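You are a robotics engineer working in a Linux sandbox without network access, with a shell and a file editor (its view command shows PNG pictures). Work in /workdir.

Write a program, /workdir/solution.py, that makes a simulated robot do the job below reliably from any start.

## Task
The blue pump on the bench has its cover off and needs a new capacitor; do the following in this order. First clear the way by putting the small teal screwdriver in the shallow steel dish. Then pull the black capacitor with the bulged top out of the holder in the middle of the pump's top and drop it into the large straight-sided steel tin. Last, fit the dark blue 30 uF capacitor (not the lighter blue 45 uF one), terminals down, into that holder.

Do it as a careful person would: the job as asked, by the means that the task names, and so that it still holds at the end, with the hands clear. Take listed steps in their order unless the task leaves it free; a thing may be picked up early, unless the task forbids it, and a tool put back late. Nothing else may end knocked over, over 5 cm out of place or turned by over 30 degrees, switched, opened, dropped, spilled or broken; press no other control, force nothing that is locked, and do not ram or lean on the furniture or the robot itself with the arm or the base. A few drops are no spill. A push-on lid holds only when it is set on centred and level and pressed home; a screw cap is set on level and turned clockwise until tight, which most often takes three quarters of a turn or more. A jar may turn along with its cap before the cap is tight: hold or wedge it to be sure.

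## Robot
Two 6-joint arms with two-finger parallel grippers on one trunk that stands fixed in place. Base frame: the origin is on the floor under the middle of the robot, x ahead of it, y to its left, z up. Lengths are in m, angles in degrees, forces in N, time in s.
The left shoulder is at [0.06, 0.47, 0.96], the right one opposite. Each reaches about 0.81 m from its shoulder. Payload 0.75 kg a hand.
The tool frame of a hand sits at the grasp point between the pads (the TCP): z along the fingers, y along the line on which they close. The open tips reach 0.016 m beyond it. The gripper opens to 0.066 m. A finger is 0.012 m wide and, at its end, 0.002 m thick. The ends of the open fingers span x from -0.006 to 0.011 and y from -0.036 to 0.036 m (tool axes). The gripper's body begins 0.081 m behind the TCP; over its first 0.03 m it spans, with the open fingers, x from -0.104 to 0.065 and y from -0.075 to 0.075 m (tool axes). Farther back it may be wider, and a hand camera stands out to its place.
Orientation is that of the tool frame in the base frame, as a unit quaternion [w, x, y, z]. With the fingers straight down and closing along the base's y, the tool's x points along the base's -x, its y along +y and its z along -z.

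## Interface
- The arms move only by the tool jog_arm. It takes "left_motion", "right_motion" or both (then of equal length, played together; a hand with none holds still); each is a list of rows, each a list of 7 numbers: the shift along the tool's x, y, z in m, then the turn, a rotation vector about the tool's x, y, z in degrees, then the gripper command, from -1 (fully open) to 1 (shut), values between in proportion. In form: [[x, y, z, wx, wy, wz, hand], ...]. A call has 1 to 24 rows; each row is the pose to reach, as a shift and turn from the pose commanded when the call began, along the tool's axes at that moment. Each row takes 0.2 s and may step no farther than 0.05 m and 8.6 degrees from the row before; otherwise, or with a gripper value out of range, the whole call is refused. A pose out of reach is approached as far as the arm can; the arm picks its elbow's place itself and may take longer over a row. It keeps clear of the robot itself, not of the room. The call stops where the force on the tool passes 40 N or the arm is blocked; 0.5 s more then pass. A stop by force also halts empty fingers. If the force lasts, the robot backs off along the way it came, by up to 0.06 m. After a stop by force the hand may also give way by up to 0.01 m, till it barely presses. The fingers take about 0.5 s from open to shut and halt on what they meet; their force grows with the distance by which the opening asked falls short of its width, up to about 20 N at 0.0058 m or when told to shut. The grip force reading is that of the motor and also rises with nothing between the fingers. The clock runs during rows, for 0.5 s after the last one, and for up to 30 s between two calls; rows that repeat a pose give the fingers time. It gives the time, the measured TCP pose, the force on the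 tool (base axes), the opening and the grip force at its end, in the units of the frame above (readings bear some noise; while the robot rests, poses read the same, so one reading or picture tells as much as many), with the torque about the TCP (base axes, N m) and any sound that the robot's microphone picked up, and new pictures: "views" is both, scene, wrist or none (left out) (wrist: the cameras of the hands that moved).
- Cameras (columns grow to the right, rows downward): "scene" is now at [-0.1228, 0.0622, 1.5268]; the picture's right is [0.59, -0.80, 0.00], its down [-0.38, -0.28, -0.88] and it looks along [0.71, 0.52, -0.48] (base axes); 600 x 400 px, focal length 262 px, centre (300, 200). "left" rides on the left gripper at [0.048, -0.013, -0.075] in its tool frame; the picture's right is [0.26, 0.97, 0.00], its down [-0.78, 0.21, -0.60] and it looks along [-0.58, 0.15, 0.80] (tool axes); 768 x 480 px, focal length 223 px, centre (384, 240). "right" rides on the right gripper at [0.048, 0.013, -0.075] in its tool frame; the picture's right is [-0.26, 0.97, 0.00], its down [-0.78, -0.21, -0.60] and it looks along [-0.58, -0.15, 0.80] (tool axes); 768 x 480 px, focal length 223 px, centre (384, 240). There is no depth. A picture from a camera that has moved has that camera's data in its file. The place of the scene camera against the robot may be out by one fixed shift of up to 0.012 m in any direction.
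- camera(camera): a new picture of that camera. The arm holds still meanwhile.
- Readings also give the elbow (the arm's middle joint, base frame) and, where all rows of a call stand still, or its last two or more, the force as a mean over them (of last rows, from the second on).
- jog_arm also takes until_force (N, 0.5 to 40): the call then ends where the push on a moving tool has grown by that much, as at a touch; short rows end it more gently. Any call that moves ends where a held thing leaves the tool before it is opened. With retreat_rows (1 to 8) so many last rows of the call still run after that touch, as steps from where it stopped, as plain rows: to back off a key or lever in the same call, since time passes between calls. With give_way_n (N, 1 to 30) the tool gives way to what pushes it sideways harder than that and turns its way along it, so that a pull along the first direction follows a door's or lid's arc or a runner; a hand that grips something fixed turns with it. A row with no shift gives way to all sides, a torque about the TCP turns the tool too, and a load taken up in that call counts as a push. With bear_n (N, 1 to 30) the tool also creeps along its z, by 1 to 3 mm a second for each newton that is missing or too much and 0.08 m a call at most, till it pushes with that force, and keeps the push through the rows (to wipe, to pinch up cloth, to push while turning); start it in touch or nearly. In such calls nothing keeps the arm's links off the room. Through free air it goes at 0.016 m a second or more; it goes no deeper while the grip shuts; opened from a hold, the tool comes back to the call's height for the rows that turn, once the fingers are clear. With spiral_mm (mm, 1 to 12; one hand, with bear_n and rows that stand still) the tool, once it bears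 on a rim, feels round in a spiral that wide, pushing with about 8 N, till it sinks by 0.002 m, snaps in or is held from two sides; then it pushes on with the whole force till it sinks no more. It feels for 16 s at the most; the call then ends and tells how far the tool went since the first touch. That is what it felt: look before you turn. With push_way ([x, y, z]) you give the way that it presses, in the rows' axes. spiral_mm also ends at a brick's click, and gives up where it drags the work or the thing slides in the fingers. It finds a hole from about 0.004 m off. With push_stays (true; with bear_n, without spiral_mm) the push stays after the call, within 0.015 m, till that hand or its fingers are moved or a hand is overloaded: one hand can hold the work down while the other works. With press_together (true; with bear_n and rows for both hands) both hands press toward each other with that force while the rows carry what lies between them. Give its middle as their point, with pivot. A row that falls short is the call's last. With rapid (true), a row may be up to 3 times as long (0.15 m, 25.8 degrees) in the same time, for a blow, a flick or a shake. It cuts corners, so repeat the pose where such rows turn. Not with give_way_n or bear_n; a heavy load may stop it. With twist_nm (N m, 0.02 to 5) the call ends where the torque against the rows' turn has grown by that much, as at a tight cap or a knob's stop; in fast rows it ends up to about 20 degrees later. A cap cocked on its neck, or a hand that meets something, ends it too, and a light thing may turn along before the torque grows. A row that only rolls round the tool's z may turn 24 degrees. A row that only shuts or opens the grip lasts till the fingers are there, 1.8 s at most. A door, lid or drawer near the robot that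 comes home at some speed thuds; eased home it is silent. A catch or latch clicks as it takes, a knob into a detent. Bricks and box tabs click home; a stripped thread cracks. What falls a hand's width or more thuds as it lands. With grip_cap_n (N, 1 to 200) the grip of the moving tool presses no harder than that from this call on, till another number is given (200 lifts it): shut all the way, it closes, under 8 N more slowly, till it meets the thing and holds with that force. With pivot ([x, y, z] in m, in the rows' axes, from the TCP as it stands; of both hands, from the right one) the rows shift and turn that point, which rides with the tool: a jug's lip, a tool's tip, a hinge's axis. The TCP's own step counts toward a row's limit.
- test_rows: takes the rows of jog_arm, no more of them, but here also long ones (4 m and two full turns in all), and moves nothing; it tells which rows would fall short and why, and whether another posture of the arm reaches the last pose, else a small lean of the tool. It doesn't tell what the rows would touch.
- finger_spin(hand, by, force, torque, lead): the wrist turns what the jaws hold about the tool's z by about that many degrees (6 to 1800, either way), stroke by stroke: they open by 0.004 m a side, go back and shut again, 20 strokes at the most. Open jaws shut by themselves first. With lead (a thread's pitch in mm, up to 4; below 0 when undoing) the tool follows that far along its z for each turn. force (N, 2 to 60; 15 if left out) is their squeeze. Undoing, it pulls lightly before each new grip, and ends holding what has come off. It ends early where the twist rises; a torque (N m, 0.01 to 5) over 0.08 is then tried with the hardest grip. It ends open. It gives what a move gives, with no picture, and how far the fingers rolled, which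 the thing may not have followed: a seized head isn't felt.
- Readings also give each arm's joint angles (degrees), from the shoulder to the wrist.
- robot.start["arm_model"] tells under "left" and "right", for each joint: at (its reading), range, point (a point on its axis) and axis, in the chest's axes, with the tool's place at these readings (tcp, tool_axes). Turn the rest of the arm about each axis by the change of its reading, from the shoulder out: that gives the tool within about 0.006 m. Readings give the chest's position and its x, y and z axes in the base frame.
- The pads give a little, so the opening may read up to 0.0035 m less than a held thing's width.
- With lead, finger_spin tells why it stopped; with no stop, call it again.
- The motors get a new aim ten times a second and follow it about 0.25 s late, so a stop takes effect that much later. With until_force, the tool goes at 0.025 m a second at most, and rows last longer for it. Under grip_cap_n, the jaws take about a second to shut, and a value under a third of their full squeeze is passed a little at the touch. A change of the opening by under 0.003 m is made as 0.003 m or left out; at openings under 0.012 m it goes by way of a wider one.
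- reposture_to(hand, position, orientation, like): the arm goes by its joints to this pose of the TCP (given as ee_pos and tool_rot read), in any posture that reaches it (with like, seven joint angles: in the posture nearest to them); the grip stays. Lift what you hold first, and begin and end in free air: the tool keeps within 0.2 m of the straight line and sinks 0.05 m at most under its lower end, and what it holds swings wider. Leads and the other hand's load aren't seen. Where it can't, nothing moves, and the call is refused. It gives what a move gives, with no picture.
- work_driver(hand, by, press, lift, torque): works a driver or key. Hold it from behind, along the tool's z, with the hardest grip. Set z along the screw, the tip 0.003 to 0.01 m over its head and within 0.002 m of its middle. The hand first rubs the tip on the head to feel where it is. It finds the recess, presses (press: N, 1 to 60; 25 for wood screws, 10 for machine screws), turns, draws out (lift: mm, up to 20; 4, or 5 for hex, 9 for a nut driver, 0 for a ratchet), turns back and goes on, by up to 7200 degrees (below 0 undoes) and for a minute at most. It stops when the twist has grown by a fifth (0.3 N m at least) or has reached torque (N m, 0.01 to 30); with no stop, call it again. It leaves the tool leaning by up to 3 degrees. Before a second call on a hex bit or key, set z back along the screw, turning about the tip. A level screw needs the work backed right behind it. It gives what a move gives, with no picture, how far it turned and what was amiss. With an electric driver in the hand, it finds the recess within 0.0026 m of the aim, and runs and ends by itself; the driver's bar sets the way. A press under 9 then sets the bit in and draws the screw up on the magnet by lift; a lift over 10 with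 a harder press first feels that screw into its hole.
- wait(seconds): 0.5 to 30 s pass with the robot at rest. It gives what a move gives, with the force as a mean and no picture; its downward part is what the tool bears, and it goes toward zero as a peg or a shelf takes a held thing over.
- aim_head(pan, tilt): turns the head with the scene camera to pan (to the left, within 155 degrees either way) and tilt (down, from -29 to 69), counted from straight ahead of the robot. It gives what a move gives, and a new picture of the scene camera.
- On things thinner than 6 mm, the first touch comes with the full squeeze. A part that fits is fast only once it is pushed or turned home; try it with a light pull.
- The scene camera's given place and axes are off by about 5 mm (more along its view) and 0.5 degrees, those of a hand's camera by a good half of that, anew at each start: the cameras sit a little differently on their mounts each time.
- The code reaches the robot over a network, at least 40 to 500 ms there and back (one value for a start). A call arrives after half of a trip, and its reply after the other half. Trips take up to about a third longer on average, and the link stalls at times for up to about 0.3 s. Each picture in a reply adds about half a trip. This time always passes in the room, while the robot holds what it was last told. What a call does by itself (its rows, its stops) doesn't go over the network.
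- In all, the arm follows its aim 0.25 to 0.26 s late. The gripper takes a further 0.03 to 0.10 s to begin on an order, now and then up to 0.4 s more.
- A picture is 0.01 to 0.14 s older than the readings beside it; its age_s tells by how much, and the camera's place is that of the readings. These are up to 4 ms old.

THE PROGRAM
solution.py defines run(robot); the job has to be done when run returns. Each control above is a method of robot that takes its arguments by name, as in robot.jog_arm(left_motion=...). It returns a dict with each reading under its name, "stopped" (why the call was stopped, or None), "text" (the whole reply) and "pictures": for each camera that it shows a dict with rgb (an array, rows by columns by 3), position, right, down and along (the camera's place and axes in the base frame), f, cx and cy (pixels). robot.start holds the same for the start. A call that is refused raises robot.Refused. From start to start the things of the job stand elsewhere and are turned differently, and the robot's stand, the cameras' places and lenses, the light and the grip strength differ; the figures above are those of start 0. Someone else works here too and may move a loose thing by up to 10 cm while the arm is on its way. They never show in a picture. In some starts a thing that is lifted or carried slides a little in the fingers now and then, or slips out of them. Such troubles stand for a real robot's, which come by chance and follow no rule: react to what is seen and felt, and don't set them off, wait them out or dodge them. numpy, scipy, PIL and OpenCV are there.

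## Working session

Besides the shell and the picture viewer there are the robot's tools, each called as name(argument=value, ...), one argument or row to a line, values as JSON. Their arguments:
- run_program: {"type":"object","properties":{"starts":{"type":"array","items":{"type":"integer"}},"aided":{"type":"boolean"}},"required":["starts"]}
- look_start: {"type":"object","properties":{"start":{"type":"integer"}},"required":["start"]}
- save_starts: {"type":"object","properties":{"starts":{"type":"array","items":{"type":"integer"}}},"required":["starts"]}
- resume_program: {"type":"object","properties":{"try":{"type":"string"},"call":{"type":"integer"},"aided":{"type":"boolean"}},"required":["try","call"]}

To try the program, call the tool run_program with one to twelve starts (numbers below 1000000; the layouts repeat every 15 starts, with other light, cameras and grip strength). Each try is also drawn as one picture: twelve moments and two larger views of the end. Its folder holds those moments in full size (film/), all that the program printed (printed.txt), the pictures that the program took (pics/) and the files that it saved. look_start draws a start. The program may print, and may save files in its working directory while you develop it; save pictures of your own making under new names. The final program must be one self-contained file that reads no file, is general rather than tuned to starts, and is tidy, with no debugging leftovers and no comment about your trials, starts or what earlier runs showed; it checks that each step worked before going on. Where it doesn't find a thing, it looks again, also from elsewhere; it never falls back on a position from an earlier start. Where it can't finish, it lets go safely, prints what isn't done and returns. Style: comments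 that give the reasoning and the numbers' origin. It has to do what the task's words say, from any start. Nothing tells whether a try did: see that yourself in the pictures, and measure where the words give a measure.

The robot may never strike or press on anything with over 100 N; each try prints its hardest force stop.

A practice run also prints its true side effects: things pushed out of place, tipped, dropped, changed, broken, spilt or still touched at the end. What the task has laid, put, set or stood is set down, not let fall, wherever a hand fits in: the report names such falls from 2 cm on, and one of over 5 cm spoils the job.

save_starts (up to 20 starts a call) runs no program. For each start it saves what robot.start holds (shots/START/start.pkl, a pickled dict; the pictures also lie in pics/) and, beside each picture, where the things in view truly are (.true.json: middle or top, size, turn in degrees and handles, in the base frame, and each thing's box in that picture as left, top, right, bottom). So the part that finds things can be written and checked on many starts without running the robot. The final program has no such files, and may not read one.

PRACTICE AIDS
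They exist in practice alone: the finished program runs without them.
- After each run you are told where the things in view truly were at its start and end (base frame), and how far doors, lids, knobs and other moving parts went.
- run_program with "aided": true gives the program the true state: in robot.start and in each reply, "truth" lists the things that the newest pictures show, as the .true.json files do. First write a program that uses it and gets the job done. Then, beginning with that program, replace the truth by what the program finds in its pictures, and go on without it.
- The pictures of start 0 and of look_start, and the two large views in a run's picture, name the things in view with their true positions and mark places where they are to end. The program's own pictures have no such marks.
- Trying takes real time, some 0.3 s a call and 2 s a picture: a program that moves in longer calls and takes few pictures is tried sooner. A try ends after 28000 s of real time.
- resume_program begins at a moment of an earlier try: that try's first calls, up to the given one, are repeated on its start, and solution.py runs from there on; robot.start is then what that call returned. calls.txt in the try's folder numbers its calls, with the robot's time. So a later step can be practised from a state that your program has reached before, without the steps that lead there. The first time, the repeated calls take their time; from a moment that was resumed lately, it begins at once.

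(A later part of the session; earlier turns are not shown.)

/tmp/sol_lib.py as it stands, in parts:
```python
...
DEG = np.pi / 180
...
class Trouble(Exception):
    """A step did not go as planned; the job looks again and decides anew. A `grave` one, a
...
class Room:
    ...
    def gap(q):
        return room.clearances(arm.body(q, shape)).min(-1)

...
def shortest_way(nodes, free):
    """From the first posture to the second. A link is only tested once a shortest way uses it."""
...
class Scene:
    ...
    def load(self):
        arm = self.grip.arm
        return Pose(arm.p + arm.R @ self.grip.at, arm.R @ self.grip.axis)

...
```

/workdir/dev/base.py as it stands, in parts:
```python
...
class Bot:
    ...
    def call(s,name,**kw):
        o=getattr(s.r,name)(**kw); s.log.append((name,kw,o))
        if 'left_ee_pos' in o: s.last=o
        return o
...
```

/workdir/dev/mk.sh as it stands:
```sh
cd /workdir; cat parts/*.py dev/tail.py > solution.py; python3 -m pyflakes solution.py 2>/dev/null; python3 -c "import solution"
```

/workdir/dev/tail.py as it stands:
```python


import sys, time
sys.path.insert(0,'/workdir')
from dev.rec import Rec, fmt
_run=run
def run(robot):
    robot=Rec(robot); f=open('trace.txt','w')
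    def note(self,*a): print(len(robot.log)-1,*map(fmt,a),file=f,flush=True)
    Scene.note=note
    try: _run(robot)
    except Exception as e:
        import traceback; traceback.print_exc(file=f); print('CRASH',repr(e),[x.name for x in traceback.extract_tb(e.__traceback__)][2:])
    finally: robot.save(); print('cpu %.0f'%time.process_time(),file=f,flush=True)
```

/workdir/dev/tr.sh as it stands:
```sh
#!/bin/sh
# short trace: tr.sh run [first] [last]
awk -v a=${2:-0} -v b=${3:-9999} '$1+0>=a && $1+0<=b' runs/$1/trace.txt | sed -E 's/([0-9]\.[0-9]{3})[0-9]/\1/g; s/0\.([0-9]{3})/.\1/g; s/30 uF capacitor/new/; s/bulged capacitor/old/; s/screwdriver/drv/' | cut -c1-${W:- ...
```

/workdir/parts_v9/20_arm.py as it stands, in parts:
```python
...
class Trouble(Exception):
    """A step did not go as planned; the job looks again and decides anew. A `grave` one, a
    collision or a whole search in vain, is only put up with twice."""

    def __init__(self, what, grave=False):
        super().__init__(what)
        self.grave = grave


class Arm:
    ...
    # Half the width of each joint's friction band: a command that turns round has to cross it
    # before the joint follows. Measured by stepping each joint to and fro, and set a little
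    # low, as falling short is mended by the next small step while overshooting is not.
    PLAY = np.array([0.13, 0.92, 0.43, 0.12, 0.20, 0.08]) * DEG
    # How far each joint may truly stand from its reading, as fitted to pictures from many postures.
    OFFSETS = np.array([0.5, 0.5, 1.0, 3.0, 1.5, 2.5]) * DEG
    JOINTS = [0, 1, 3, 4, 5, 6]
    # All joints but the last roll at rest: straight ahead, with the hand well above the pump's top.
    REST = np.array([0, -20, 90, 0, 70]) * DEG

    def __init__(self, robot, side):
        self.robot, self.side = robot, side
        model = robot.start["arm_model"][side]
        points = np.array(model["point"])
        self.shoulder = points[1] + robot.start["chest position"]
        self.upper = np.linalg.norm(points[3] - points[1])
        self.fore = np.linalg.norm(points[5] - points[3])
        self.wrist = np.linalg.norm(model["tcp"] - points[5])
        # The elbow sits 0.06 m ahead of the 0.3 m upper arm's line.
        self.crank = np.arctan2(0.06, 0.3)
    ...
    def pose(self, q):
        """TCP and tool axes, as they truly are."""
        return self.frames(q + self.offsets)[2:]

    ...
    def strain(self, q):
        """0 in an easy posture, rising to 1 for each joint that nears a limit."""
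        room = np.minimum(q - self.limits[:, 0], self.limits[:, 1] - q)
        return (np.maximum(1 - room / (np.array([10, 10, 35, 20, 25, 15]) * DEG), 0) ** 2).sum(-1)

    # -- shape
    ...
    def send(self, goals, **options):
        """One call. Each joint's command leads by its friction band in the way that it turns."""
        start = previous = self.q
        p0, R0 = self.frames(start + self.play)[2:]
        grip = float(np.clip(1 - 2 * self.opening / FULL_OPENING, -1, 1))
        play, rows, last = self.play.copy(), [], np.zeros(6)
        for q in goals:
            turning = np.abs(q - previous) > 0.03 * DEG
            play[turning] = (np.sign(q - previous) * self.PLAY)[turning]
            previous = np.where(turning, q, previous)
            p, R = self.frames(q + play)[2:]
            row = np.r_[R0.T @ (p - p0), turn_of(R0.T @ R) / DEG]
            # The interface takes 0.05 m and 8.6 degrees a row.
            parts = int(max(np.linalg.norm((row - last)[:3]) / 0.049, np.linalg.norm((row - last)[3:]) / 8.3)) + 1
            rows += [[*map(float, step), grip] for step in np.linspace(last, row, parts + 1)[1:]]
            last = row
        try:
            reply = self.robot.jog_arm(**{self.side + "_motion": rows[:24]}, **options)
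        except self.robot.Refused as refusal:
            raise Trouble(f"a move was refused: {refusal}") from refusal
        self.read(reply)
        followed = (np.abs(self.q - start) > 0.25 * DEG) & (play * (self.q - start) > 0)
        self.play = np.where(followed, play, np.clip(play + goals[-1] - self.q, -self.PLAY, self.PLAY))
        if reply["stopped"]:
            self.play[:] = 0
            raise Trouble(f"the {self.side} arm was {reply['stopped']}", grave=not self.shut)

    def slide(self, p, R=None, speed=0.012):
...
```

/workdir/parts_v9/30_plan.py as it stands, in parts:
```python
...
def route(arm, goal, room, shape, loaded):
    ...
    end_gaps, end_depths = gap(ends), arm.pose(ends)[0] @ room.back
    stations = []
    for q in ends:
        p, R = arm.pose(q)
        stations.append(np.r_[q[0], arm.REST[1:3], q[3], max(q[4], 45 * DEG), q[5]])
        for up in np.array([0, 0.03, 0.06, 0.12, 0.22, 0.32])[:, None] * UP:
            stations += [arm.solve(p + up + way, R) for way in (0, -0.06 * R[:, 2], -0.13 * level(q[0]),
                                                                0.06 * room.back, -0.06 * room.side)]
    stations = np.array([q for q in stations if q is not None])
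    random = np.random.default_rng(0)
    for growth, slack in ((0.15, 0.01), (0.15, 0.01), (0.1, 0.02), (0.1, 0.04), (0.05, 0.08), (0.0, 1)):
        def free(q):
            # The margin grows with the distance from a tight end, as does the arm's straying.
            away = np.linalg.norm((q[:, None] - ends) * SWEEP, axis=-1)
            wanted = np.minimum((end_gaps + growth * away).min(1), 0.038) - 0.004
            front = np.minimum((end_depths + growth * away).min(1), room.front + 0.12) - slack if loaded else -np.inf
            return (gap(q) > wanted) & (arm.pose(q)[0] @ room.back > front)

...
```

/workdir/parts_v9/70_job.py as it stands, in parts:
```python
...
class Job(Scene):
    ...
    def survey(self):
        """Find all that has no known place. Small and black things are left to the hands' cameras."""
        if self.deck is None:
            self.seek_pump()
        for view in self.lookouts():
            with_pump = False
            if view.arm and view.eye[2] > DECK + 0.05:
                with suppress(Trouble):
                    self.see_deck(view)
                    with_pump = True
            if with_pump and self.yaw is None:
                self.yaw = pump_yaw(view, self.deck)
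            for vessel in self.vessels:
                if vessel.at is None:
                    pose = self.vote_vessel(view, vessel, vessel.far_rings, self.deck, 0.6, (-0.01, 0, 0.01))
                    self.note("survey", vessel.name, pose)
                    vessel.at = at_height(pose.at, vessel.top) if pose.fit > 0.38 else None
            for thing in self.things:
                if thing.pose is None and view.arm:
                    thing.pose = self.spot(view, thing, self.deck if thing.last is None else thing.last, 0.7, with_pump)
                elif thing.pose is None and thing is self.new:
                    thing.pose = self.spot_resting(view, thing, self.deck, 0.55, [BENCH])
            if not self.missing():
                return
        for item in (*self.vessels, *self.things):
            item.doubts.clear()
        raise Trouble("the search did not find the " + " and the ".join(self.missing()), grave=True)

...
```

```bash
cd /workdir && cp parts/20_arm.py /tmp/20_arm.bak && python3 - <<'E'
from dev.ed import sub
sub('20','self.crank + 12 * DEG, 10 * DEG','40 * DEG, 10 * DEG')
sub('20','[10, 10, 35, 20, 25, 15]','[10, 10, 20, 20, 25, 15]')
E
python3 -m dev.sim 2>&1 | cut -c1-250
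```

```text
0 scr l 60/49>102/59 1.7+0.3 d0 E85 g33 | bul l 72/44>-84/44 0.7+0.8 d30 E69 g37 | 30  l 102/35>72/35 0.8+0.3 d0 E65 g25 out -0.16 rows 285 cpu 6
1 scr r 19/29>-42/49 4.3+1.2 d0 E48 g17[ 0 -3 -7] | bul l -29/31>36/31 0.7+0.2 via | bul r 36/44>-66/44 0.8+0.8 d30 E60 g23[ 0 -4 -7] | 30  r -18/40>29/40 0.9+0.3 via | 30  l 36/31>-29/31 0.7+0.5 d0 E52 g21[ 0 -3 -7] out -0.17 rows 569 cpu 31
2 scr l -19/51>-36/63 2.3+0.3 d0 E48 g36 | bul l -18/40>-48/24 0.6+1.9 d50 E49 g29 | 30  r 66/35>90/35 0.9+0.2 via | 30  l -6/35>-59/35 0.9+0.3 d0 E40 g21[ -2  -6 -10] out -0.15 rows 433 cpu 21
3 scr r 19/29>138/49 4.3+1.2 d0 E48 g17[ 0 -3 -7] | bul l -29/31>36/31 0.7+0.2 via | bul r 36/44>-59/44 0.8+0.8 d30 E60 g23[ 0 -4 -7] | 30  r -18/44>36/44 1.0+0.4 via | 30  l 36/31>-29/31 0.7+0.5 d0 E52 g21[ 0 -3 -7] out -0.19 rows 571 cpu 36
4 scr l 9/46>29/56 1.2+0.4 d0 E49 g30 | bul l -36/31>-66/31 0.6+1.6 d50 E40 g23[ -8   0 -12] | 30  l 29/35>-59/35 1.6+0.3 d0 E40 g19[ -8   0 -12] out -0.17 rows 376 cpu 5
5 scr l 60/49>108/59 1.7+0.3 d0 E85 g33 | bul l 72/44>90/44 0.7+0.8 d30 E77 g37 | 30  l 0/44>72/44 1.5+0.3 d0 E78 g22[ -8   0 -12] out -0.17 rows 316 cpu 4
6 scr l 9/42>11/52 1.8+0.5 d0 E51 g28 | bul l -42/35>-48/35 0.6+1.3 d50 E40 g26 | 30  l 12/31>-59/31 2.9+0.4 d0 E40 g7[ -8   0 -12] out -0.15 rows 384 cpu 5
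7 scr l 49/58>96/67 0.9+0.4 d0 E75 g36 | bul l 96/44>-78/44 0.8+0.8 d30 E55 g34 | 30  l 78/40>18/40 0.9+0.2 d0 E61 g24[ -8   0 -12] out -0.15 rows 285 cpu 5
8 scr l 60/49>78/59 1.7+0.4 d0 E85 g33 | bul l 72/44>-90/44 0.7+0.8 d30 E72 g37 | 30  l 84/35>72/35 0.8+0.3 d0 E54 g25 out -0.16 rows 281 cpu 5
9 scr l 9/49>36/59 1.2+0.3 d0 E59 g32 | bul l 18/44>-42/44 0.7+0.8 d30 E50 g34 | 30  l -18/44>-59/44 1.0+0.3 d0 E51 g22[ -8   0 -12] out -0.18 rows 280 cpu 3
10 scr l 55/53>83/63 1.1+0.4 d0 E59 g34 | bul l 59/44>59/44 0.7+0.8 d30 E54 g34 | 30  l 36/44>24/44 1.4+0.4 d0 E44 g21[ -8   0 -12] out -0.13 rows 302 cpu 3
11 scr l 49/58>90/67 0.9+0.4 d0 E75 g36 | bul l 96/44>-90/44 0.8+0.8 d30 E55 g34 | 30  l 72/40>18/40 0.9+0.2 d0 E65 g22[ -8   0 -12] out -0.16 rows 280 cpu 3
12 scr l -19/51>-42/63 2.3+0.4 d0 E48 g34 | bul l -18/40>36/40 0.6+0.1 via | bul r 90/44>-54/44 0.8+0.8 d30 E45 g29 | 30  l -6/40>-59/40 1.9+0.2 d0 E40 g15[ -8   0 -12] out -0.15 rows 478 cpu 16
13 scr l 55/49>90/59 1.2+0.3 d0 E76 g32 | bul l 66/44>-72/44 0.7+0.8 d30 E62 g35 | 30  l 0/48>66/48 1.2+0.5 d0 E64 g32 out -0.13 rows 265 cpu 4
14 scr r 19/29>-47/49 3.8+1.2 d0 E54 g17[ 0 -3 -7] | bul r 48/15>-54/31 4.5+1.8 d30 E48 g7[ -2   0 -10] | 30  r -42/40>29/40 0.9+0.3 via | 30  l 36/20>-54/20 3.4+2.4 d0 E40 g3[ -8   0 -12] out -0.16 rows 554 cpu 27
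```

```bash
cd /workdir && cp /tmp/20_arm.bak parts/20_arm.py && python3 - <<'E'
from dev.ed import sub
sub('20','''        """0 in an easy posture, rising to 1 for each joint that nears a limit."""
        room = np.minimum(q - self.limits[:, 0], self.limits[:, 1] - q)
        return (np.maximum(1 - room / (np.array([10, 10, 35, 20, 25, 15]) * DEG), 0) ** 2).sum(-1)
''','''        """0 in an easy posture, rising to 1 for each joint that nears a limit. The elbow gets there
        as soon as the arm is stretched."""
        room = np.minimum(q - self.limits[:, 0], self.limits[:, 1] - q)
        return np.maximum(1 - room / (np.array([10, 10, 35, 20, 25, 15]) * DEG), 0) ** 2 @ [1, 1, 4.5, 1, 1, 1]
''')
sub('20','''    REST = np.array([0, -20, 90, 0, 70]) * DEG
''','''    REST = np.array([0, -20, 90, 0, 70]) * DEG
    # With the elbow bent less than this, the joints' friction alone may read as the 40 N that stop a call.
    STRETCHED = 42 * DEG
''')
sub('20','grave=not self.shut)','grave=not self.shut and self.q[2] > self.STRETCHED)')
sub('30','''            return (gap(q) > wanted) & (arm.pose(q)[0] @ room.back > front)''','''            bent = q[:, 2] >= min(arm.STRETCHED, *ends[:, 2]) - slack
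            return (gap(q) > wanted) & (arm.pose(q)[0] @ room.back > front) & bent''')
E
python3 -m dev.sim 2>&1 | cut -c1-250
```

```text
0 scr l 60/49>102/59 1.7+0.3 d0 E85 g33 | bul l 72/44>-84/44 0.7+0.8 d30 E69 g37 | 30  l 102/35>72/35 0.8+0.3 d0 E65 g25 out -0.16 rows 285 cpu 4
1 scr r 19/29>-42/49 4.6+1.2 d0 E48 g17[ 0 -3 -7] | bul l -29/31>36/31 0.7+0.2 via | bul r 36/44>-66/44 0.8+0.8 d30 E60 g23[ 0 -4 -7] | 30  r -18/40>29/40 0.9+0.3 via | 30  l 36/31>-29/31 0.7+0.5 d0 E45 g21[ 0 -3 -7] out -0.17 rows 562 cpu 22
2 scr l -19/51>-36/63 2.2+0.3 d0 E48 g36 | bul l -18/40>-48/24 0.6+1.9 d50 E49 g29 | 30  r 66/35>90/35 0.9+0.2 via | 30  l -6/40>-59/40 0.9+0.2 d0 E47 g21[ -2  -6 -10] out -0.15 rows 428 cpu 23
3 scr r 19/29>138/49 4.6+1.2 d0 E48 g17[ 0 -3 -7] | bul l -29/31>36/31 0.7+0.2 via | bul r 36/44>-59/44 0.8+0.8 d30 E60 g23[ 0 -4 -7] | 30  r -18/44>36/44 1.0+0.4 via | 30  l 36/31>-29/31 0.7+0.5 d0 E45 g21[ 0 -3 -7] out -0.19 rows 560 cpu 36
4 scr l 9/46>29/56 1.2+0.4 d0 E49 g30 | bul l -36/31>-48/31 0.6+1.6 d50 E45 g23[ -8   0 -12] | 30  l 29/35>-59/35 1.6+0.3 d0 E44 g19[ -8   0 -12] out -0.17 rows 388 cpu 6
5 scr l 60/49>108/59 1.7+0.3 d0 E85 g33 | bul l 72/44>90/44 0.7+0.8 d30 E77 g37 | 30  l 0/44>72/44 1.5+0.3 d0 E78 g22[ -8   0 -12] out -0.17 rows 316 cpu 5
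6 scr l 9/42>11/52 1.8+0.5 d0 E51 g28 | bul l -42/35>-48/35 0.6+1.3 d50 E44 g26 | 30  l 12/31>-59/31 2.9+0.4 d0 E46 g7[ -8   0 -12] out -0.15 rows 386 cpu 5
7 scr l 49/58>96/67 0.9+0.4 d0 E75 g36 | bul l 96/44>-78/44 0.8+0.8 d30 E55 g34 | 30  l 78/40>18/40 0.9+0.2 d0 E61 g24[ -8   0 -12] out -0.15 rows 285 cpu 4
8 scr l 60/49>78/59 1.7+0.4 d0 E85 g33 | bul l 72/44>-90/44 0.7+0.8 d30 E72 g37 | 30  l 84/35>72/35 0.8+0.3 d0 E54 g25 out -0.16 rows 281 cpu 5
9 scr l 4/53>36/63 1.1+0.3 d0 E56 g34 | bul l -6/44>-78/44 0.7+0.8 d30 E55 g34 | 30  l -18/44>-59/44 1.0+0.3 d0 E51 g22[ -8   0 -12] out -0.17 rows 234 cpu 3
10 scr l 55/53>83/63 1.1+0.4 d0 E59 g34 | bul l 59/44>59/44 0.7+0.8 d30 E54 g34 | 30  l 36/44>24/44 1.4+0.4 d0 E44 g21[ -8   0 -12] out -0.13 rows 302 cpu 3
11 scr l 49/58>90/67 0.9+0.4 d0 E75 g36 | bul l 96/44>72/44 0.8+0.8 d30 E55 g34 | 30  l 72/40>18/40 0.9+0.2 d0 E65 g22[ -8   0 -12] out -0.16 rows 280 cpu 4
12 scr l -19/51>-42/63 2.2+0.4 d0 E48 g34 | bul l -18/40>36/40 0.6+0.1 via | bul r 90/44>-54/44 0.8+0.8 d30 E45 g29 | 30  l -6/40>-59/40 2.0+0.2 d0 E48 g15[ -8   0 -12] out -0.15 rows 479 cpu 19
13 scr l 55/49>90/59 1.2+0.3 d0 E76 g32 | bul l 66/44>-72/44 0.7+0.8 d30 E62 g35 | 30  l 0/48>66/48 1.2+0.5 d0 E64 g32 out -0.13 rows 265 cpu 4
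14 scr r 19/29>-47/49 3.8+1.2 d0 E54 g17[ 0 -3 -7] | bul r 36/15>-54/31 4.3+1.8 d30 E47 g7[ 0  3 -7] | 30  r -42/40>29/40 0.9+0.3 via | 30  l 36/24>-29/24 1.7+3.3 d0 E33 g10[ 0 -3 -7] out -0.16 rows 444 cpu 26
```

```bash
cd /workdir && python3 - <<'E'
from dev.ed import sub
sub('30','''            bent = q[:, 2] >= min(arm.STRETCHED, *ends[:, 2]) - slack
            return (gap(q) > wanted) & (arm.pose(q)[0] @ room.back > front) & bent''','''            return (gap(q) > wanted) & (arm.pose(q)[0] @ room.back > front)''')
sub('30','if q is not None])','if q is not None and q[2] > min(arm.STRETCHED, *ends[:, 2])])')
sub('20','''grave=not self.shut and self.q[2] > self.STRETCHED)''','''grave=(not self.shut) * (1 if self.q[2] > self.STRETCHED else 0.25))''')
sub('20','''            raise Trouble(f"the {self.side} arm was {reply['stopped']}", grave=''','''            raise Trouble(f"the {self.side} arm was {reply['stopped']}",
                          grave=''')
sub('20','''    """A step did not go as planned; the job looks again and decides anew. A `grave` one, a
    collision or a whole search in vain, is only put up with twice."""

    def __init__(self, what, grave=False):''','''    """A step did not go as planned; the job looks again and decides anew. A collision or a whole
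    search in vain is `grave` by 1, and a step is given up once that adds up to more than 2."""

    def __init__(self, what, grave=0):''')
sub('70','grave=True)','grave=1)')
E
grep -n "stations = np.array" parts/30_plan.py; python3 -m dev.sim 1 2 4 6 12 14 2>&1 | cut -c1-250; sh dev/mk.sh
```

```text
83:    stations = np.array([q for q in stations if q is not None and q[2] > min(arm.STRETCHED, *ends[:, 2])])
1 scr r 19/29>-42/49 4.6+1.2 d0 E48 g17[ 0 -3 -7] | bul l -29/31>36/31 0.7+0.2 via | bul r 36/44>-66/44 0.8+0.8 d30 E60 g23[ 0 -4 -7] | 30  r -18/40>29/40 0.9+0.3 via | 30  l 36/31>-29/31 0.7+0.5 d0 E49 g21[ 0 -3 -7] out -0.17 rows 563 cpu 23
2 scr l -19/51>-36/63 2.2+0.3 d0 E48 g36 | bul l -18/40>-48/24 0.6+1.9 d50 E49 g29 | 30  r 66/35>90/35 0.9+0.2 via | 30  l -6/40>-59/40 0.9+0.2 d0 E51 g21[ -2  -6 -10] out -0.15 rows 437 cpu 18
4 scr l 9/46>29/56 1.2+0.4 d0 E49 g30 | bul l -36/31>-48/31 0.6+1.6 d50 E45 g23[ -8   0 -12] | 30  l 29/35>-59/35 1.6+0.3 d0 E31 g19[ -8   0 -12] out -0.17 rows 375 cpu 4
6 scr l 9/42>11/52 1.8+0.5 d0 E51 g28 | bul l -42/35>-48/35 0.6+1.3 d50 E44 g26 | 30  l 12/31>-59/31 2.9+0.4 d0 E34 g7[ -8   0 -12] out -0.15 rows 387 cpu 4
12 scr l -19/51>-42/63 2.2+0.4 d0 E48 g34 | bul l -18/40>36/40 0.6+0.1 via | bul r 90/44>-54/44 0.8+0.8 d30 E45 g29 | 30  l -6/40>-59/40 2.0+0.2 d0 E34 g15[ -8   0 -12] out -0.15 rows 478 cpu 15
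14 scr r 19/29>-47/49 3.8+1.2 d0 E54 g17[ 0 -3 -7] | bul r 36/15>-54/31 4.3+1.8 d30 E47 g7[ 0  3 -7] | 30  r -42/40>29/40 0.9+0.3 via | 30  l 36/24>-29/24 1.7+3.3 d0 E33 g10[ 0 -3 -7] out -0.15 rows 443 cpu 22
```

```bash
cd /workdir && python3 - <<'E'
from dev.ed import sub
sub('30','if q is not None and q[2] > min(arm.STRETCHED, *ends[:, 2])])','if q is not None])')
sub('30','''        way = shortest_way(np.vstack''','''        stations[:, 2] = np.maximum(stations[:, 2], min(arm.STRETCHED, *ends[:, 2]))
        way = shortest_way(np.vstack''')
E
python3 -m dev.sim 1 2 4 6 12 14 2>&1 | cut -c1-250; sh dev/mk.sh
```

```text
1 scr r 19/29>-42/49 4.6+1.2 d0 E48 g17[ 0 -3 -7] | bul l -29/31>36/31 0.7+0.2 via | bul r 36/44>-66/44 0.8+0.8 d30 E60 g23[ 0 -4 -7] | 30  r -18/40>29/40 0.9+0.3 via | 30  l 36/31>-29/31 0.7+0.5 d0 E49 g21[ 0 -3 -7] out -0.17 rows 563 cpu 21
2 scr l -19/51>-36/63 2.2+0.3 d0 E48 g36 | bul l -18/40>-48/24 0.6+1.9 d50 E49 g29 | 30  r 66/35>90/35 0.9+0.2 via | 30  l -6/40>-59/40 0.9+0.2 d0 E42 g21[ -2  -6 -10] out -0.15 rows 429 cpu 18
4 scr l 9/46>29/56 1.2+0.4 d0 E49 g30 | bul l -36/31>-48/31 0.6+1.6 d50 E42 g23[ -8   0 -12] | 30  l 29/35>-59/35 1.6+0.3 d0 E42 g19[ -8   0 -12] out -0.17 rows 377 cpu 3
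6 scr l 9/42>11/52 1.8+0.5 d0 E51 g28 | bul l -42/35>-48/35 0.6+1.3 d50 E42 g26 | 30  l 12/31>-59/31 2.9+0.4 d0 E46 g7[ -8   0 -12] out -0.15 rows 384 cpu 4
12 scr l -19/51>-42/63 2.2+0.4 d0 E48 g34 | bul l -18/40>36/40 0.6+0.1 via | bul r 90/44>-54/44 0.8+0.8 d30 E45 g29 | 30  l -6/40>-59/40 2.0+0.2 d0 E42 g15[ -8   0 -12] out -0.15 rows 482 cpu 14
14 scr r 19/29>-47/49 3.8+1.2 d0 E54 g17[ 0 -3 -7] | bul r 36/15>-54/31 4.3+1.8 d30 E47 g7[ 0  3 -7] | 30  r -42/40>29/40 0.9+0.3 via | 30  l 36/24>-29/24 1.7+3.3 d0 E33 g10[ 0 -3 -7] out -0.16 rows 460 cpu 27
```

```bash
cd /workdir && python3 - <<'E'
from dev.ed import sub
sub('70','''        thing, self.taken = self.held, []
        for _ in range(4):''','''        thing, self.taken = self.held, []
        for _ in range(8):''')
E
sh dev/mk.sh; cp -r parts parts_v10; rm -rf runs/00* runs/01*
```

```text
(no output)
```

run_program(
  starts=[231,237,239,241,242,243,244,254],
  aided=true,
)

```text
start 231: the program ran to its end; ended at 1239 s after 459 calls; force stops 1, the hardest at 40 N; side effects: none; picture: runs/036_start231/film.png
truly, at the start (base frame, m): small screwdriver middle [0.525, 0.171, 1.1], turned 180.0 degrees; nut dish middle [0.459, 0.029, 0.801], turned -93.0 degrees; bulged capacitor middle [0.57, 0.22, 1.094], turned 130.0 degrees; scrap tin middle [0.419, -0.146, 0.825], turned 70.0 degrees; new dark blue thirty microfarad capacitor middle [0.608, 0.075, 0.822], turned -82.0 degrees; vice jaw middle [0.47, -0.555, 0.85], slid to 0.0 (shut 0.0, open 0.08); vice screw bar middle [0.47, -0.63, 0.826], turned to -0.0 degrees (shut 0.0, open 200.0); blue pump cord middle [0.619, 0.4, 0.897]; blue submersible pump middle [0.572, 0.259, 0.947], turned 90.0 degrees
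truly, at the end (base frame, m): small screwdriver middle [0.46, 0.028, 0.801], turned 167.0 degrees; nut dish middle [0.459, 0.029, 0.801], turned -93.0 degrees; bulged capacitor middle [0.419, -0.142, 0.804], turned 90.0 degrees; scrap tin middle [0.41, -0.141, 0.825], turned 73.0 degrees; new dark blue thirty microfarad capacitor middle [0.569, 0.219, 1.091], turned -155.0 degrees; vice jaw middle [0.47, -0.555, 0.85], slid to 0.0 (shut 0.0, open 0.08); blue pump cord middle [0.619, 0.4, 0.897]; blue submersible pump middle [0.572, 0.259, 0.947], turned 90.0 degrees; vice screw bar middle [0.47, -0.63, 0.826], turned to -0.0 degrees (shut 0.0, open 200.0)
truly, parts that move: vice jaw slides from 0 (shut) to 80 (open) mm: 0 at the start, 0 to 0 on the way, 0 at the end; vice screw bar turns from 0 (shut) to 200 (open) degrees: -0 at the start, -0 to -0 on the way, -0 at the end; blue pump impeller turns from 0 (shut) to 360 (open) degrees: 0 at the start, 0 to 0 on the way, -0 at the end; inner race of the new bearing turns from 0 (shut) to 360 (open) degrees: -0 at the start, -0 to -0 on the way, -0 at the end
Trying again, as the left arm was stopped in row 3 (left hand): the held thing left the tool; the commanded pose is now the measured one.
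Trying again, as the bulged capacitor is not where it was.
Trying again, as no way is found to move the bulged capacitor.
Trying again, as no way is found to move the bulged capacitor.
Trying again, as the bulged capacitor is not where it was.
Trying again, as the bulged capacitor is not where it was.
Trying again, as the bulged capacitor is not where it was.
Trying again, as the bulged capacitor is not where it was.
Trying again, as the bulged capacitor is not where it was.
Trying again, as the search did not find the bulged capacitor.
Trying again, as the bulged capacitor is not where it was.
Trying again, as the right arm was stopped in row 3 (right hand): the force on the tool passed its limit at 40 N (the readings are from after the stop); the commanded pose is now the measured one.
All three steps are done.

start 237: the program ran to its end; ended at 227 s after 139 calls; force stops 0; side effects: none; picture: runs/036_start237/film.png
truly, at the start (base frame, m): small screwdriver middle [0.475, 0.121, 1.1], turned 180.0 degrees; nut dish middle [0.393, -0.057, 0.801], turned 72.0 degrees; bulged capacitor middle [0.52, 0.17, 1.094], turned 130.0 degrees; scrap tin middle [0.421, -0.231, 0.825], turned 91.0 degrees; new dark blue thirty microfarad capacitor middle [0.541, -0.017, 0.822], turned 43.0 degrees; vice jaw middle [0.42, -0.605, 0.85], slid to 0.0 (shut 0.0, open 0.08); blue pump cord middle [0.569, 0.35, 0.897]; vice screw bar middle [0.42, -0.68, 0.826], turned to -0.0 degrees (shut 0.0, open 200.0); blue submersible pump middle [0.522, 0.209, 0.947], turned 90.0 degrees
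truly, at the end (base frame, m): small screwdriver middle [0.395, -0.057, 0.801], turned 138.0 degrees; nut dish middle [0.393, -0.057, 0.801], turned 72.0 degrees; bulged capacitor middle [0.422, -0.23, 0.829], turned 41.0 degrees; scrap tin middle [0.421, -0.231, 0.825], turned 91.0 degrees; new dark blue thirty microfarad capacitor middle [0.52, 0.17, 1.091], turned -4.0 degrees; blue pump capacitor holder top [0.52, 0.17, 1.049], turned 90.0 degrees; blue pump plug middle [0.456, 0.55, 0.95], turned 90.0 degrees; blue pump cord middle [0.569, 0.35, 0.897]; vice jaw middle [0.42, -0.605, 0.85], slid to 0.0 (shut 0.0, open 0.08); blue submersible pump middle [0.522, 0.209, 0.947], turned 90.0 degrees; oil jug middle [0.502, 0.65, 0.838], turned 90.0 degrees; vice screw bar middle [0.42, -0.68, 0.826], turned to -0.0 degrees (shut 0.0, open 200.0)
truly, parts that move: vice jaw slides from 0 (shut) to 80 (open) mm: 0 at the start, 0 to 0 on the way, 0 at the end; vice screw bar turns from 0 (shut) to 200 (open) degrees: -0 at the start, -0 to -0 on the way, -0 at the end; blue pump impeller turns from 0 (shut) to 360 (open) degrees: 0 at the start, 0 to 0 on the way, 0 at the end; inner race of the new bearing turns from 0 (shut) to 360 (open) degrees: -0 at the start, -0 to -0 on the way, -0 at the end
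All three steps are done.

start 239: the program ran to its end; ended at 288 s after 155 calls; force stops 0; side effects: none; picture: runs/036_start239/film.png
truly, at the start (base frame, m): small screwdriver middle [0.525, -0.029, 1.1], turned 180.0 degrees; nut dish middle [0.444, -0.159, 0.801], turned 179.0 degrees; bulged capacitor middle [0.57, 0.02, 1.094], turned 130.0 degrees; scrap tin middle [0.458, -0.349, 0.825], turned 105.0 degrees; new dark blue thirty microfarad capacitor middle [0.586, -0.268, 0.822], turned -76.0 degrees
truly, at the end (base frame, m): small screwdriver middle [0.442, -0.158, 0.801], turned 131.0 degrees; nut dish middle [0.444, -0.159, 0.801], turned 179.0 degrees; bulged capacitor middle [0.452, -0.34, 0.829], turned 23.0 degrees; scrap tin middle [0.458, -0.349, 0.825], turned 105.0 degrees; new dark blue thirty microfarad capacitor middle [0.57, 0.02, 1.091], turned -73.0 degrees; blue pump plug middle [0.506, 0.4, 0.95], turned 90.0 degrees; oil jug middle [0.552, 0.5, 0.838], turned 90.0 degrees
truly, parts that move: blue pump impeller turns from 0 (shut) to 360 (open) degrees: 0 at the start, 0 to 0 on the way, 0 at the end; orange breaker lever turns from -32 (shut) to 32 (open) degrees: -32 at the start, -32 to -32 on the way, -32 at the end; vice jaw slides from 0 (shut) to 80 (open) mm: 0 at the start, 0 to 0 on the way, 0 at the end; inner race of the new bearing turns from 0 (shut) to 360 (open) degrees: -0 at the start, -0 to -0 on the way, -0 at the end
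All three steps are done.

start 241: the program ran to its end; ended at 356 s after 174 calls; force stops 0; side effects: none; picture: runs/036_start241/film.png
truly, at the start (base frame, m): small screwdriver middle [0.475, 0.021, 1.1], turned 180.0 degrees; nut dish middle [0.379, -0.133, 0.801], turned 3.0 degrees; bulged capacitor middle [0.52, 0.07, 1.094], turned 130.0 degrees; scrap tin middle [0.406, -0.333, 0.825], turned -50.0 degrees; new dark blue thirty microfarad capacitor middle [0.556, -0.172, 0.822], turned 130.0 degrees; vice jaw middle [0.42, -0.705, 0.85], slid to 0.0 (shut 0.0, open 0.08); blue pump cord middle [0.569, 0.25, 0.897]
truly, at the end (base frame, m): small screwdriver middle [0.38, -0.133, 0.801], turned 137.0 degrees; nut dish middle [0.379, -0.133, 0.801], turned 3.0 degrees; bulged capacitor middle [0.394, -0.352, 0.832], turned 87.0 degrees; scrap tin middle [0.405, -0.334, 0.825], turned -50.0 degrees; new dark blue thirty microfarad capacitor middle [0.52, 0.069, 1.091], turned -13.0 degrees; blue pump capacitor holder top [0.52, 0.07, 1.049], turned 90.0 degrees; blue pump plug middle [0.456, 0.45, 0.95], turned 90.0 degrees; oil jug middle [0.502, 0.55, 0.838], turned 90.0 degrees; blue pump cord middle [0.569, 0.25, 0.897]; vice jaw middle [0.42, -0.705, 0.85], slid to 0.0 (shut 0.0, open 0.08)
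truly, parts that move: vice jaw slides from 0 (shut) to 80 (open) mm: 0 at the start, 0 to 0 on the way, 0 at the end; blue pump impeller turns from 0 (shut) to 360 (open) degrees: 0 at the start, 0 to 0 on the way, 0 at the end; orange breaker lever turns from -32 (shut) to 32 (open) degrees: -32 at the start, -32 to -32 on the way, -32 at the end; inner race of the new bearing turns from 0 (shut) to 360 (open) degrees: -0 at the start, -0 to -0 on the way, -0 at the end
All three steps are done.

start 242: the program ran to its end; ended at 226 s after 145 calls; force stops 0; side effects: none; picture: runs/036_start242/film.png
truly, at the start (base frame, m): small screwdriver middle [0.475, 0.121, 1.1], turned 180.0 degrees; nut dish middle [0.385, -0.02, 0.801], turned 90.0 degrees; bulged capacitor middle [0.52, 0.17, 1.094], turned 130.0 degrees; scrap tin middle [0.388, -0.198, 0.825], turned 20.0 degrees; new dark blue thirty microfarad capacitor middle [0.566, -0.114, 0.822], turned 161.0 degrees; vice jaw middle [0.42, -0.605, 0.85], slid to 0.0 (shut 0.0, open 0.08); blue pump cord middle [0.569, 0.35, 0.897]; vice screw bar middle [0.42, -0.68, 0.826], turned to -0.0 degrees (shut 0.0, open 200.0); blue submersible pump middle [0.522, 0.209, 0.947], turned 90.0 degrees
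truly, at the end (base frame, m): small screwdriver middle [0.39, -0.02, 0.801], turned 143.0 degrees; nut dish middle [0.385, -0.02, 0.801], turned 90.0 degrees; bulged capacitor middle [0.401, -0.208, 0.829], turned 98.0 degrees; scrap tin middle [0.388, -0.198, 0.825], turned 20.0 degrees; new dark blue thirty microfarad capacitor middle [0.52, 0.169, 1.091], turned 136.0 degrees; blue pump capacitor holder top [0.52, 0.17, 1.049], turned 90.0 degrees; blue pump plug middle [0.456, 0.55, 0.95], turned 90.0 degrees; blue pump cord middle [0.569, 0.35, 0.897]; vice jaw middle [0.42, -0.605, 0.85], slid to 0.0 (shut 0.0, open 0.08); blue submersible pump middle [0.522, 0.209, 0.947], turned 90.0 degrees; oil jug middle [0.502, 0.65, 0.838], turned 90.0 degrees; vice screw bar middle [0.42, -0.68, 0.826], turned to -0.0 degrees (shut 0.0, open 200.0)
truly, parts that move: vice jaw slides from 0 (shut) to 80 (open) mm: 0 at the start, 0 to 0 on the way, 0 at the end; vice screw bar turns from 0 (shut) to 200 (open) degrees: -0 at the start, -0 to -0 on the way, -0 at the end; blue pump impeller turns from 0 (shut) to 360 (open) degrees: 0 at the start, 0 to 0 on the way, 0 at the end; inner race of the new bearing turns from 0 (shut) to 360 (open) degrees: -0 at the start, -0 to -0 on the way, -0 at the end
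All three steps are done.

start 243: the program ran to its end; ended at 689 s after 218 calls; force stops 0; side effects: small screwdriver was dropped, not set down; picture: runs/036_start243/film.png
truly, at the start (base frame, m): small screwdriver middle [0.475, 0.021, 1.1], turned 180.0 degrees; nut dish middle [0.365, -0.116, 0.801], turned -84.0 degrees; bulged capacitor middle [0.52, 0.07, 1.094], turned 130.0 degrees; scrap tin middle [0.403, -0.315, 0.825], turned 131.0 degrees; new dark blue thirty microfarad capacitor middle [0.567, -0.152, 0.822], turned 26.0 degrees; vice jaw middle [0.42, -0.705, 0.85], slid to 0.0 (shut 0.0, open 0.08); blue pump cord middle [0.569, 0.25, 0.897]
truly, at the end (base frame, m): small screwdriver middle [0.562, -0.017, 0.787], turned 22.0 degrees; nut dish middle [0.365, -0.116, 0.801], turned -84.0 degrees; bulged capacitor middle [0.52, 0.07, 1.094], turned 130.0 degrees; scrap tin middle [0.403, -0.315, 0.825], turned 131.0 degrees; new dark blue thirty microfarad capacitor middle [0.567, -0.152, 0.822], turned 26.0 degrees; blue pump plug middle [0.456, 0.45, 0.95], turned 90.0 degrees; oil jug middle [0.502, 0.55, 0.838], turned 90.0 degrees; blue pump cord middle [0.569, 0.25, 0.897]; vice jaw middle [0.42, -0.705, 0.85], slid to 0.0 (shut 0.0, open 0.08)
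truly, parts that move: vice jaw slides from 0 (shut) to 80 (open) mm: 0 at the start, 0 to 0 on the way, 0 at the end; blue pump impeller turns from 0 (shut) to 360 (open) degrees: 0 at the start, 0 to 0 on the way, -0 at the end; orange breaker lever turns from -32 (shut) to 32 (open) degrees: -32 at the start, -32 to -32 on the way, -32 at the end; vice screw bar turns from 0 (shut) to 200 (open) degrees: -0 at the start, -0 to -0 on the way, -0 at the end
Trying again, as the right arm was stopped in row 1 (right hand): the held thing left the tool; the commanded pose is now the measured one.
Trying again, as the screwdriver is not where it was.
Trying again, as no way is found to move the screwdriver.
Trying again, as no way is found to move the screwdriver.
Trying again, as the search did not find the screwdriver.
Trying again, as no way is found to move the screwdriver.
Trying again, as no way is found to move the screwdriver.
Trying again, as the search did not find the screwdriver.
Trying again, as no way is found to move the screwdriver.
Trying again, as no way is found to move the screwdriver.
Trying again, as the search did not find the screwdriver.
Not done: put the screwdriver in the dish; drop the bulged capacitor into the tin; fit the 30 uF capacitor.

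start 244: the program ran to its end; ended at 135 s after 94 calls; force stops 0; side effects: none; picture: runs/036_start244/film.png
truly, at the start (base frame, m): small screwdriver middle [0.525, 0.221, 1.1], turned 180.0 degrees; nut dish middle [0.435, 0.08, 0.801], turned 90.0 degrees; bulged capacitor middle [0.57, 0.27, 1.094], turned 130.0 degrees; scrap tin middle [0.476, -0.132, 0.825], turned -96.0 degrees; new dark blue thirty microfarad capacitor middle [0.575, 0.133, 0.822], turned 116.0 degrees; vice jaw middle [0.47, -0.505, 0.85], slid to 0.0 (shut 0.0, open 0.08); vice screw bar middle [0.47, -0.58, 0.826], turned to -0.0 degrees (shut 0.0, open 200.0); blue submersible pump middle [0.572, 0.309, 0.947], turned 90.0 degrees; blue pump cord middle [0.619, 0.45, 0.897]
truly, at the end (base frame, m): small screwdriver middle [0.435, 0.075, 0.801], turned 166.0 degrees; nut dish middle [0.435, 0.08, 0.801], turned 90.0 degrees; bulged capacitor middle [0.452, -0.131, 0.832], turned 64.0 degrees; scrap tin middle [0.475, -0.132, 0.825], turned -96.0 degrees; new dark blue thirty microfarad capacitor middle [0.569, 0.269, 1.091], turned 23.0 degrees; blue pump capacitor holder top [0.57, 0.27, 1.049], turned 90.0 degrees; vice jaw middle [0.47, -0.505, 0.85], slid to 0.0 (shut 0.0, open 0.08); blue pump cord middle [0.619, 0.45, 0.897]; blue submersible pump middle [0.572, 0.309, 0.947], turned 90.0 degrees; vice screw bar middle [0.47, -0.58, 0.826], turned to -0.0 degrees (shut 0.0, open 200.0)
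truly, parts that move: vice jaw slides from 0 (shut) to 80 (open) mm: 0 at the start, 0 to 0 on the way, 0 at the end; vice screw bar turns from 0 (shut) to 200 (open) degrees: -0 at the start, -0 to -0 on the way, -0 at the end; blue pump impeller turns from 0 (shut) to 360 (open) degrees: 0 at the start, 0 to 0 on the way, 0 at the end; inner race of the new bearing turns from 0 (shut) to 360 (open) degrees: -0 at the start, -0 to -0 on the way, -0 at the end
All three steps are done.

start 254: the program ran to its end; ended at 311 s after 182 calls; force stops 0; side effects: none; picture: runs/036_start254/film.png
truly, at the start (base frame, m): small screwdriver middle [0.525, -0.029, 1.1], turned 180.0 degrees; nut dish middle [0.444, -0.159, 0.801], turned 179.0 degrees; bulged capacitor middle [0.57, 0.02, 1.094], turned 130.0 degrees; scrap tin middle [0.458, -0.349, 0.825], turned 105.0 degrees; new dark blue thirty microfarad capacitor middle [0.586, -0.268, 0.822], turned -76.0 degrees
truly, at the end (base frame, m): small screwdriver middle [0.447, -0.159, 0.801], turned 131.0 degrees; nut dish middle [0.444, -0.159, 0.801], turned 179.0 degrees; bulged capacitor middle [0.435, -0.349, 0.832], turned 86.0 degrees; scrap tin middle [0.457, -0.349, 0.825], turned 105.0 degrees; new dark blue thirty microfarad capacitor middle [0.57, 0.02, 1.091], turned -61.0 degrees; blue pump plug middle [0.506, 0.4, 0.95], turned 90.0 degrees; oil jug middle [0.552, 0.5, 0.838], turned 90.0 degrees
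truly, parts that move: blue pump impeller turns from 0 (shut) to 360 (open) degrees: 0 at the start, 0 to 0 on the way, 0 at the end; orange breaker lever turns from -32 (shut) to 32 (open) degrees: -32 at the start, -32 to -32 on the way, -32 at the end; vice jaw slides from 0 (shut) to 80 (open) mm: 0 at the start, 0 to 0 on the way, 0 at the end; inner race of the new bearing turns from 0 (shut) to 360 (open) degrees: -0 at the start, -0 to -0 on the way, -0 at the end
All three steps are done.
```

```bash
cd /workdir && W=170 dev/tr.sh 036_start243 0 60 | grep -v deck; python3 - <<'E'
from dev.replay import *
log=pickle.load(open('runs/036_start243/r_log.pkl','rb'))
np.set_printoptions(precision=4,suppress=True,linewidth=220)
for i,(n,kw,o) in enumerate(log[:34]):
    t=[t for t in o.get('truth') or [] if t['name']=='small screwdriver']
    if i>=14 and 'right_motion' in kw:
        r=np.array(kw['right_motion'])
        print(i,'%.1f'%o['t'],len(r),'p',np.array(o['right_ee_pos']),'F',o['right_wrist_force'],'w',o['right_gripper_width'],t and (t[0]['centre'],t[0]['yaw']),(o['stopped'] or '')[:60])
E
```

```text
1 pump (0.76 [.500 .090 1.093] [.000 .000 1.000])
2 survey dish (0.68 [.372 -.117 .822] [.000 .000 1.000])
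2 survey tin (0.64 [.404 -.309 .880] [.000 .000 1.000])
2 new ((0.54 [.624 -.160 .800] [1.000 .000 .000]) (0.52 [.613 -.144 .821] [.000 .000 1.000]) (0.52 [.640 -.151 .800] [.997 .069 .000]) (0.48 [.598 -.153 .821] [.000 .000 
5 drv ((0.87 [.496 .016 1.099] [.997 .069 .000]) (0.50 [.503 .017 1.099] [.978 -.207 .000]) (0.26 [.563 -.004 1.099] [-.829 .559 .000]) (0.21 [.563 -.003 1.099] [-.559 .8
5 drv 4 (0.87 [.496 .016 1.099] [.997 .069 .000])
5 plan 5.32 4.07 1.25 right 120.00 0.00  True [.372 -.117 .792] 0.00 138.00
9 drv ((0.84 [.492 .017 1.099] [1.000 .000 .000]) (0.48 [.501 .018 1.099] [.997 .069 .000]))
9 drv 2 (0.84 [.492 .017 1.099] [1.000 .000 .000])
9 plan 5.46 4.21 1.25 right 120.00 0.00  True [.372 -.117 .792] 0.00 138.00
11 drv ((0.85 [.491 .020 1.099] [1.000 .000 .000]) (0.50 [.500 .020 1.099] [.997 .069 .000]))
11 drv 2 (0.85 [.491 .020 1.099] [1.000 .000 .000])
13 drv ((0.88 [.491 .019 1.099] [1.000 .000 .000]) (0.51 [.501 .019 1.099] [.997 .069 .000]) (0.30 [.474 .143 1.099] [.275 .961 .000]))
13 drv 3 (0.88 [.491 .019 1.099] [1.000 .000 .000])
18 slid 0.00
18 plan 1.30 None 1.30 right 120.00 0.00  True [.372 -.117 .792] 0.00 -36.00
20 trouble the right arm was stopped in row 1 (right hand): the held thing left the tool; the commanded pose is now the measured one
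22 plan 5.58 4.32 1.26 right 120.00 0.00  True [.372 -.117 .792] 0.00 -36.00
24 drv ()
24 drv 0 None
24 drv ((0.56 [.532 -.031 .786] [.898 .438 .000]) (0.41 [.531 -.030 .786] [.829 .559 .000]))
24 drv 2 (0.56 [.532 -.031 .786] [.898 .438 .000])
24 trouble the drv is not where it was
30 dish 0.58 0.92 [.362 -.116 .831]
30 in vessel drv 0.00
30 drv ((0.85 [.537 -.023 .786] [.927 .374 .000]) (0.53 [.532 -.026 .786] [.898 .438 .000]))
30 drv 2 (0.85 [.537 -.023 .786] [.927 .374 .000])
30 trouble no way is found to move the drv
33 dish 0.61 0.89 [.362 -.117 .830]
33 in vessel drv 0.00
33 drv ((0.85 [.536 -.026 .786] [.927 .374 .000]) (0.54 [.531 -.029 .786] [.866 .500 .000]))
33 drv 2 (0.85 [.536 -.026 .786] [.927 .374 .000])
33 trouble no way is found to move the drv
36 dish 0.60 0.90 [.362 -.119 .829]
36 in vessel drv 0.00
36 drv ()
36 drv 0 None
40 drv ()
40 drv 0 None
40 drv ()
40 drv 0 None
45 drv ()
45 drv 0 None
45 drv ()
45 drv 0 None
50 drv ()
50 drv 0 None
50 drv ()
50 drv 0 None
53 dish 0.35 0.60 [.363 -.128 .821]
53 in vessel drv 0.00
53 drv ()
53 drv 0 None
58 dish 0.45 0.69 [.359 -.121 .824]
58 in vessel drv 0.00
58 drv ()
58 drv 0 None
cpu 290
14 50.7 2 p [0.4813 0.0214 1.1071] F [-12.6, -17.6, -7.3] w 0.0319 ([0.475, 0.021, 1.1], 180.0) 
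15 51.6 1 p [0.4801 0.022  1.1071] F [6.8, 9.4, 2.6] w 0.0319 ([0.475, 0.021, 1.1], 180.0) 
16 53.2 4 p [0.4789 0.0241 1.1061] F [12.4, 21.2, 6.8] w 0.0129 ([0.475, 0.022, 1.1], -162.0) 
17 54.4 3 p [0.4782 0.0236 1.1339] F [-13.3, -21.7, -10.3] w 0.0125 ([0.474, 0.021, 1.127], -161.0) 
19 56.1 3 p [ 0.4849 -0.0314  1.151 ] F [-0.5, -0.1, -8.0] w 0.0 ([0.48, -0.04, 1.105], -159.0) 
20 56.9 11 p [ 0.4839 -0.0332  1.1547] F [-12.7, -18.8, -13.0] w 0.0 ([0.563, -0.018, 0.787], 22.0) stopped in row 1 (right hand): the held thing left the tool;
21 58.6 4 p [ 0.4842 -0.0321  1.1547] F [6.8, 12.6, 9.7] w 0.0319 ([0.562, -0.017, 0.787], 22.0) 
22 60.2 5 p [ 0.4539 -0.0379  1.1914] F [-0.3, -0.7, -8.6] w 0.0319 ([0.562, -0.017, 0.787], 22.0) 
23 70.3 3 p [ 0.3982 -0.0091  1.192 ] F [9.5, 20.0, 8.1] w 0.0661 ([0.562, -0.017, 0.787], 22.0) 
25 72.5 3 p [ 0.4011 -0.0718  1.2515] F [2.2, 5.7, -1.9] w 0.0661 ([0.562, -0.017, 0.787], 22.0) 
26 76.8 18 p [ 0.4168 -0.0631  1.1349] F [1.3, 4.4, 7.4] w 0.0661 ([0.562, -0.017, 0.787], 22.0) 
27 81.0 18 p [ 0.427  -0.0802  1.0443] F [1.2, 2.2, 6.6] w 0.0661 ([0.562, -0.017, 0.787], 22.0) 
28 85.2 18 p [ 0.4485 -0.1155  0.9841] F [2.1, 2.3, 5.9] w 0.0661 ([0.562, -0.017, 0.787], 22.0) 
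29 86.9 5 p [ 0.4567 -0.1297  0.9691] F [2.0, 2.5, 5.1] w 0.0661 ([0.562, -0.017, 0.787], 22.0) 
31 118.9 5 p [ 0.4439 -0.1583  1.0165] F [12.1, 7.3, -2.2] w 0.0661 ([0.562, -0.017, 0.787], 22.0) 
32 119.9 2 p [ 0.4554 -0.131   0.971 ] F [-12.5, -7.8, -0.6] w 0.0661 ([0.562, -0.017, 0.787], 22.0) 
```

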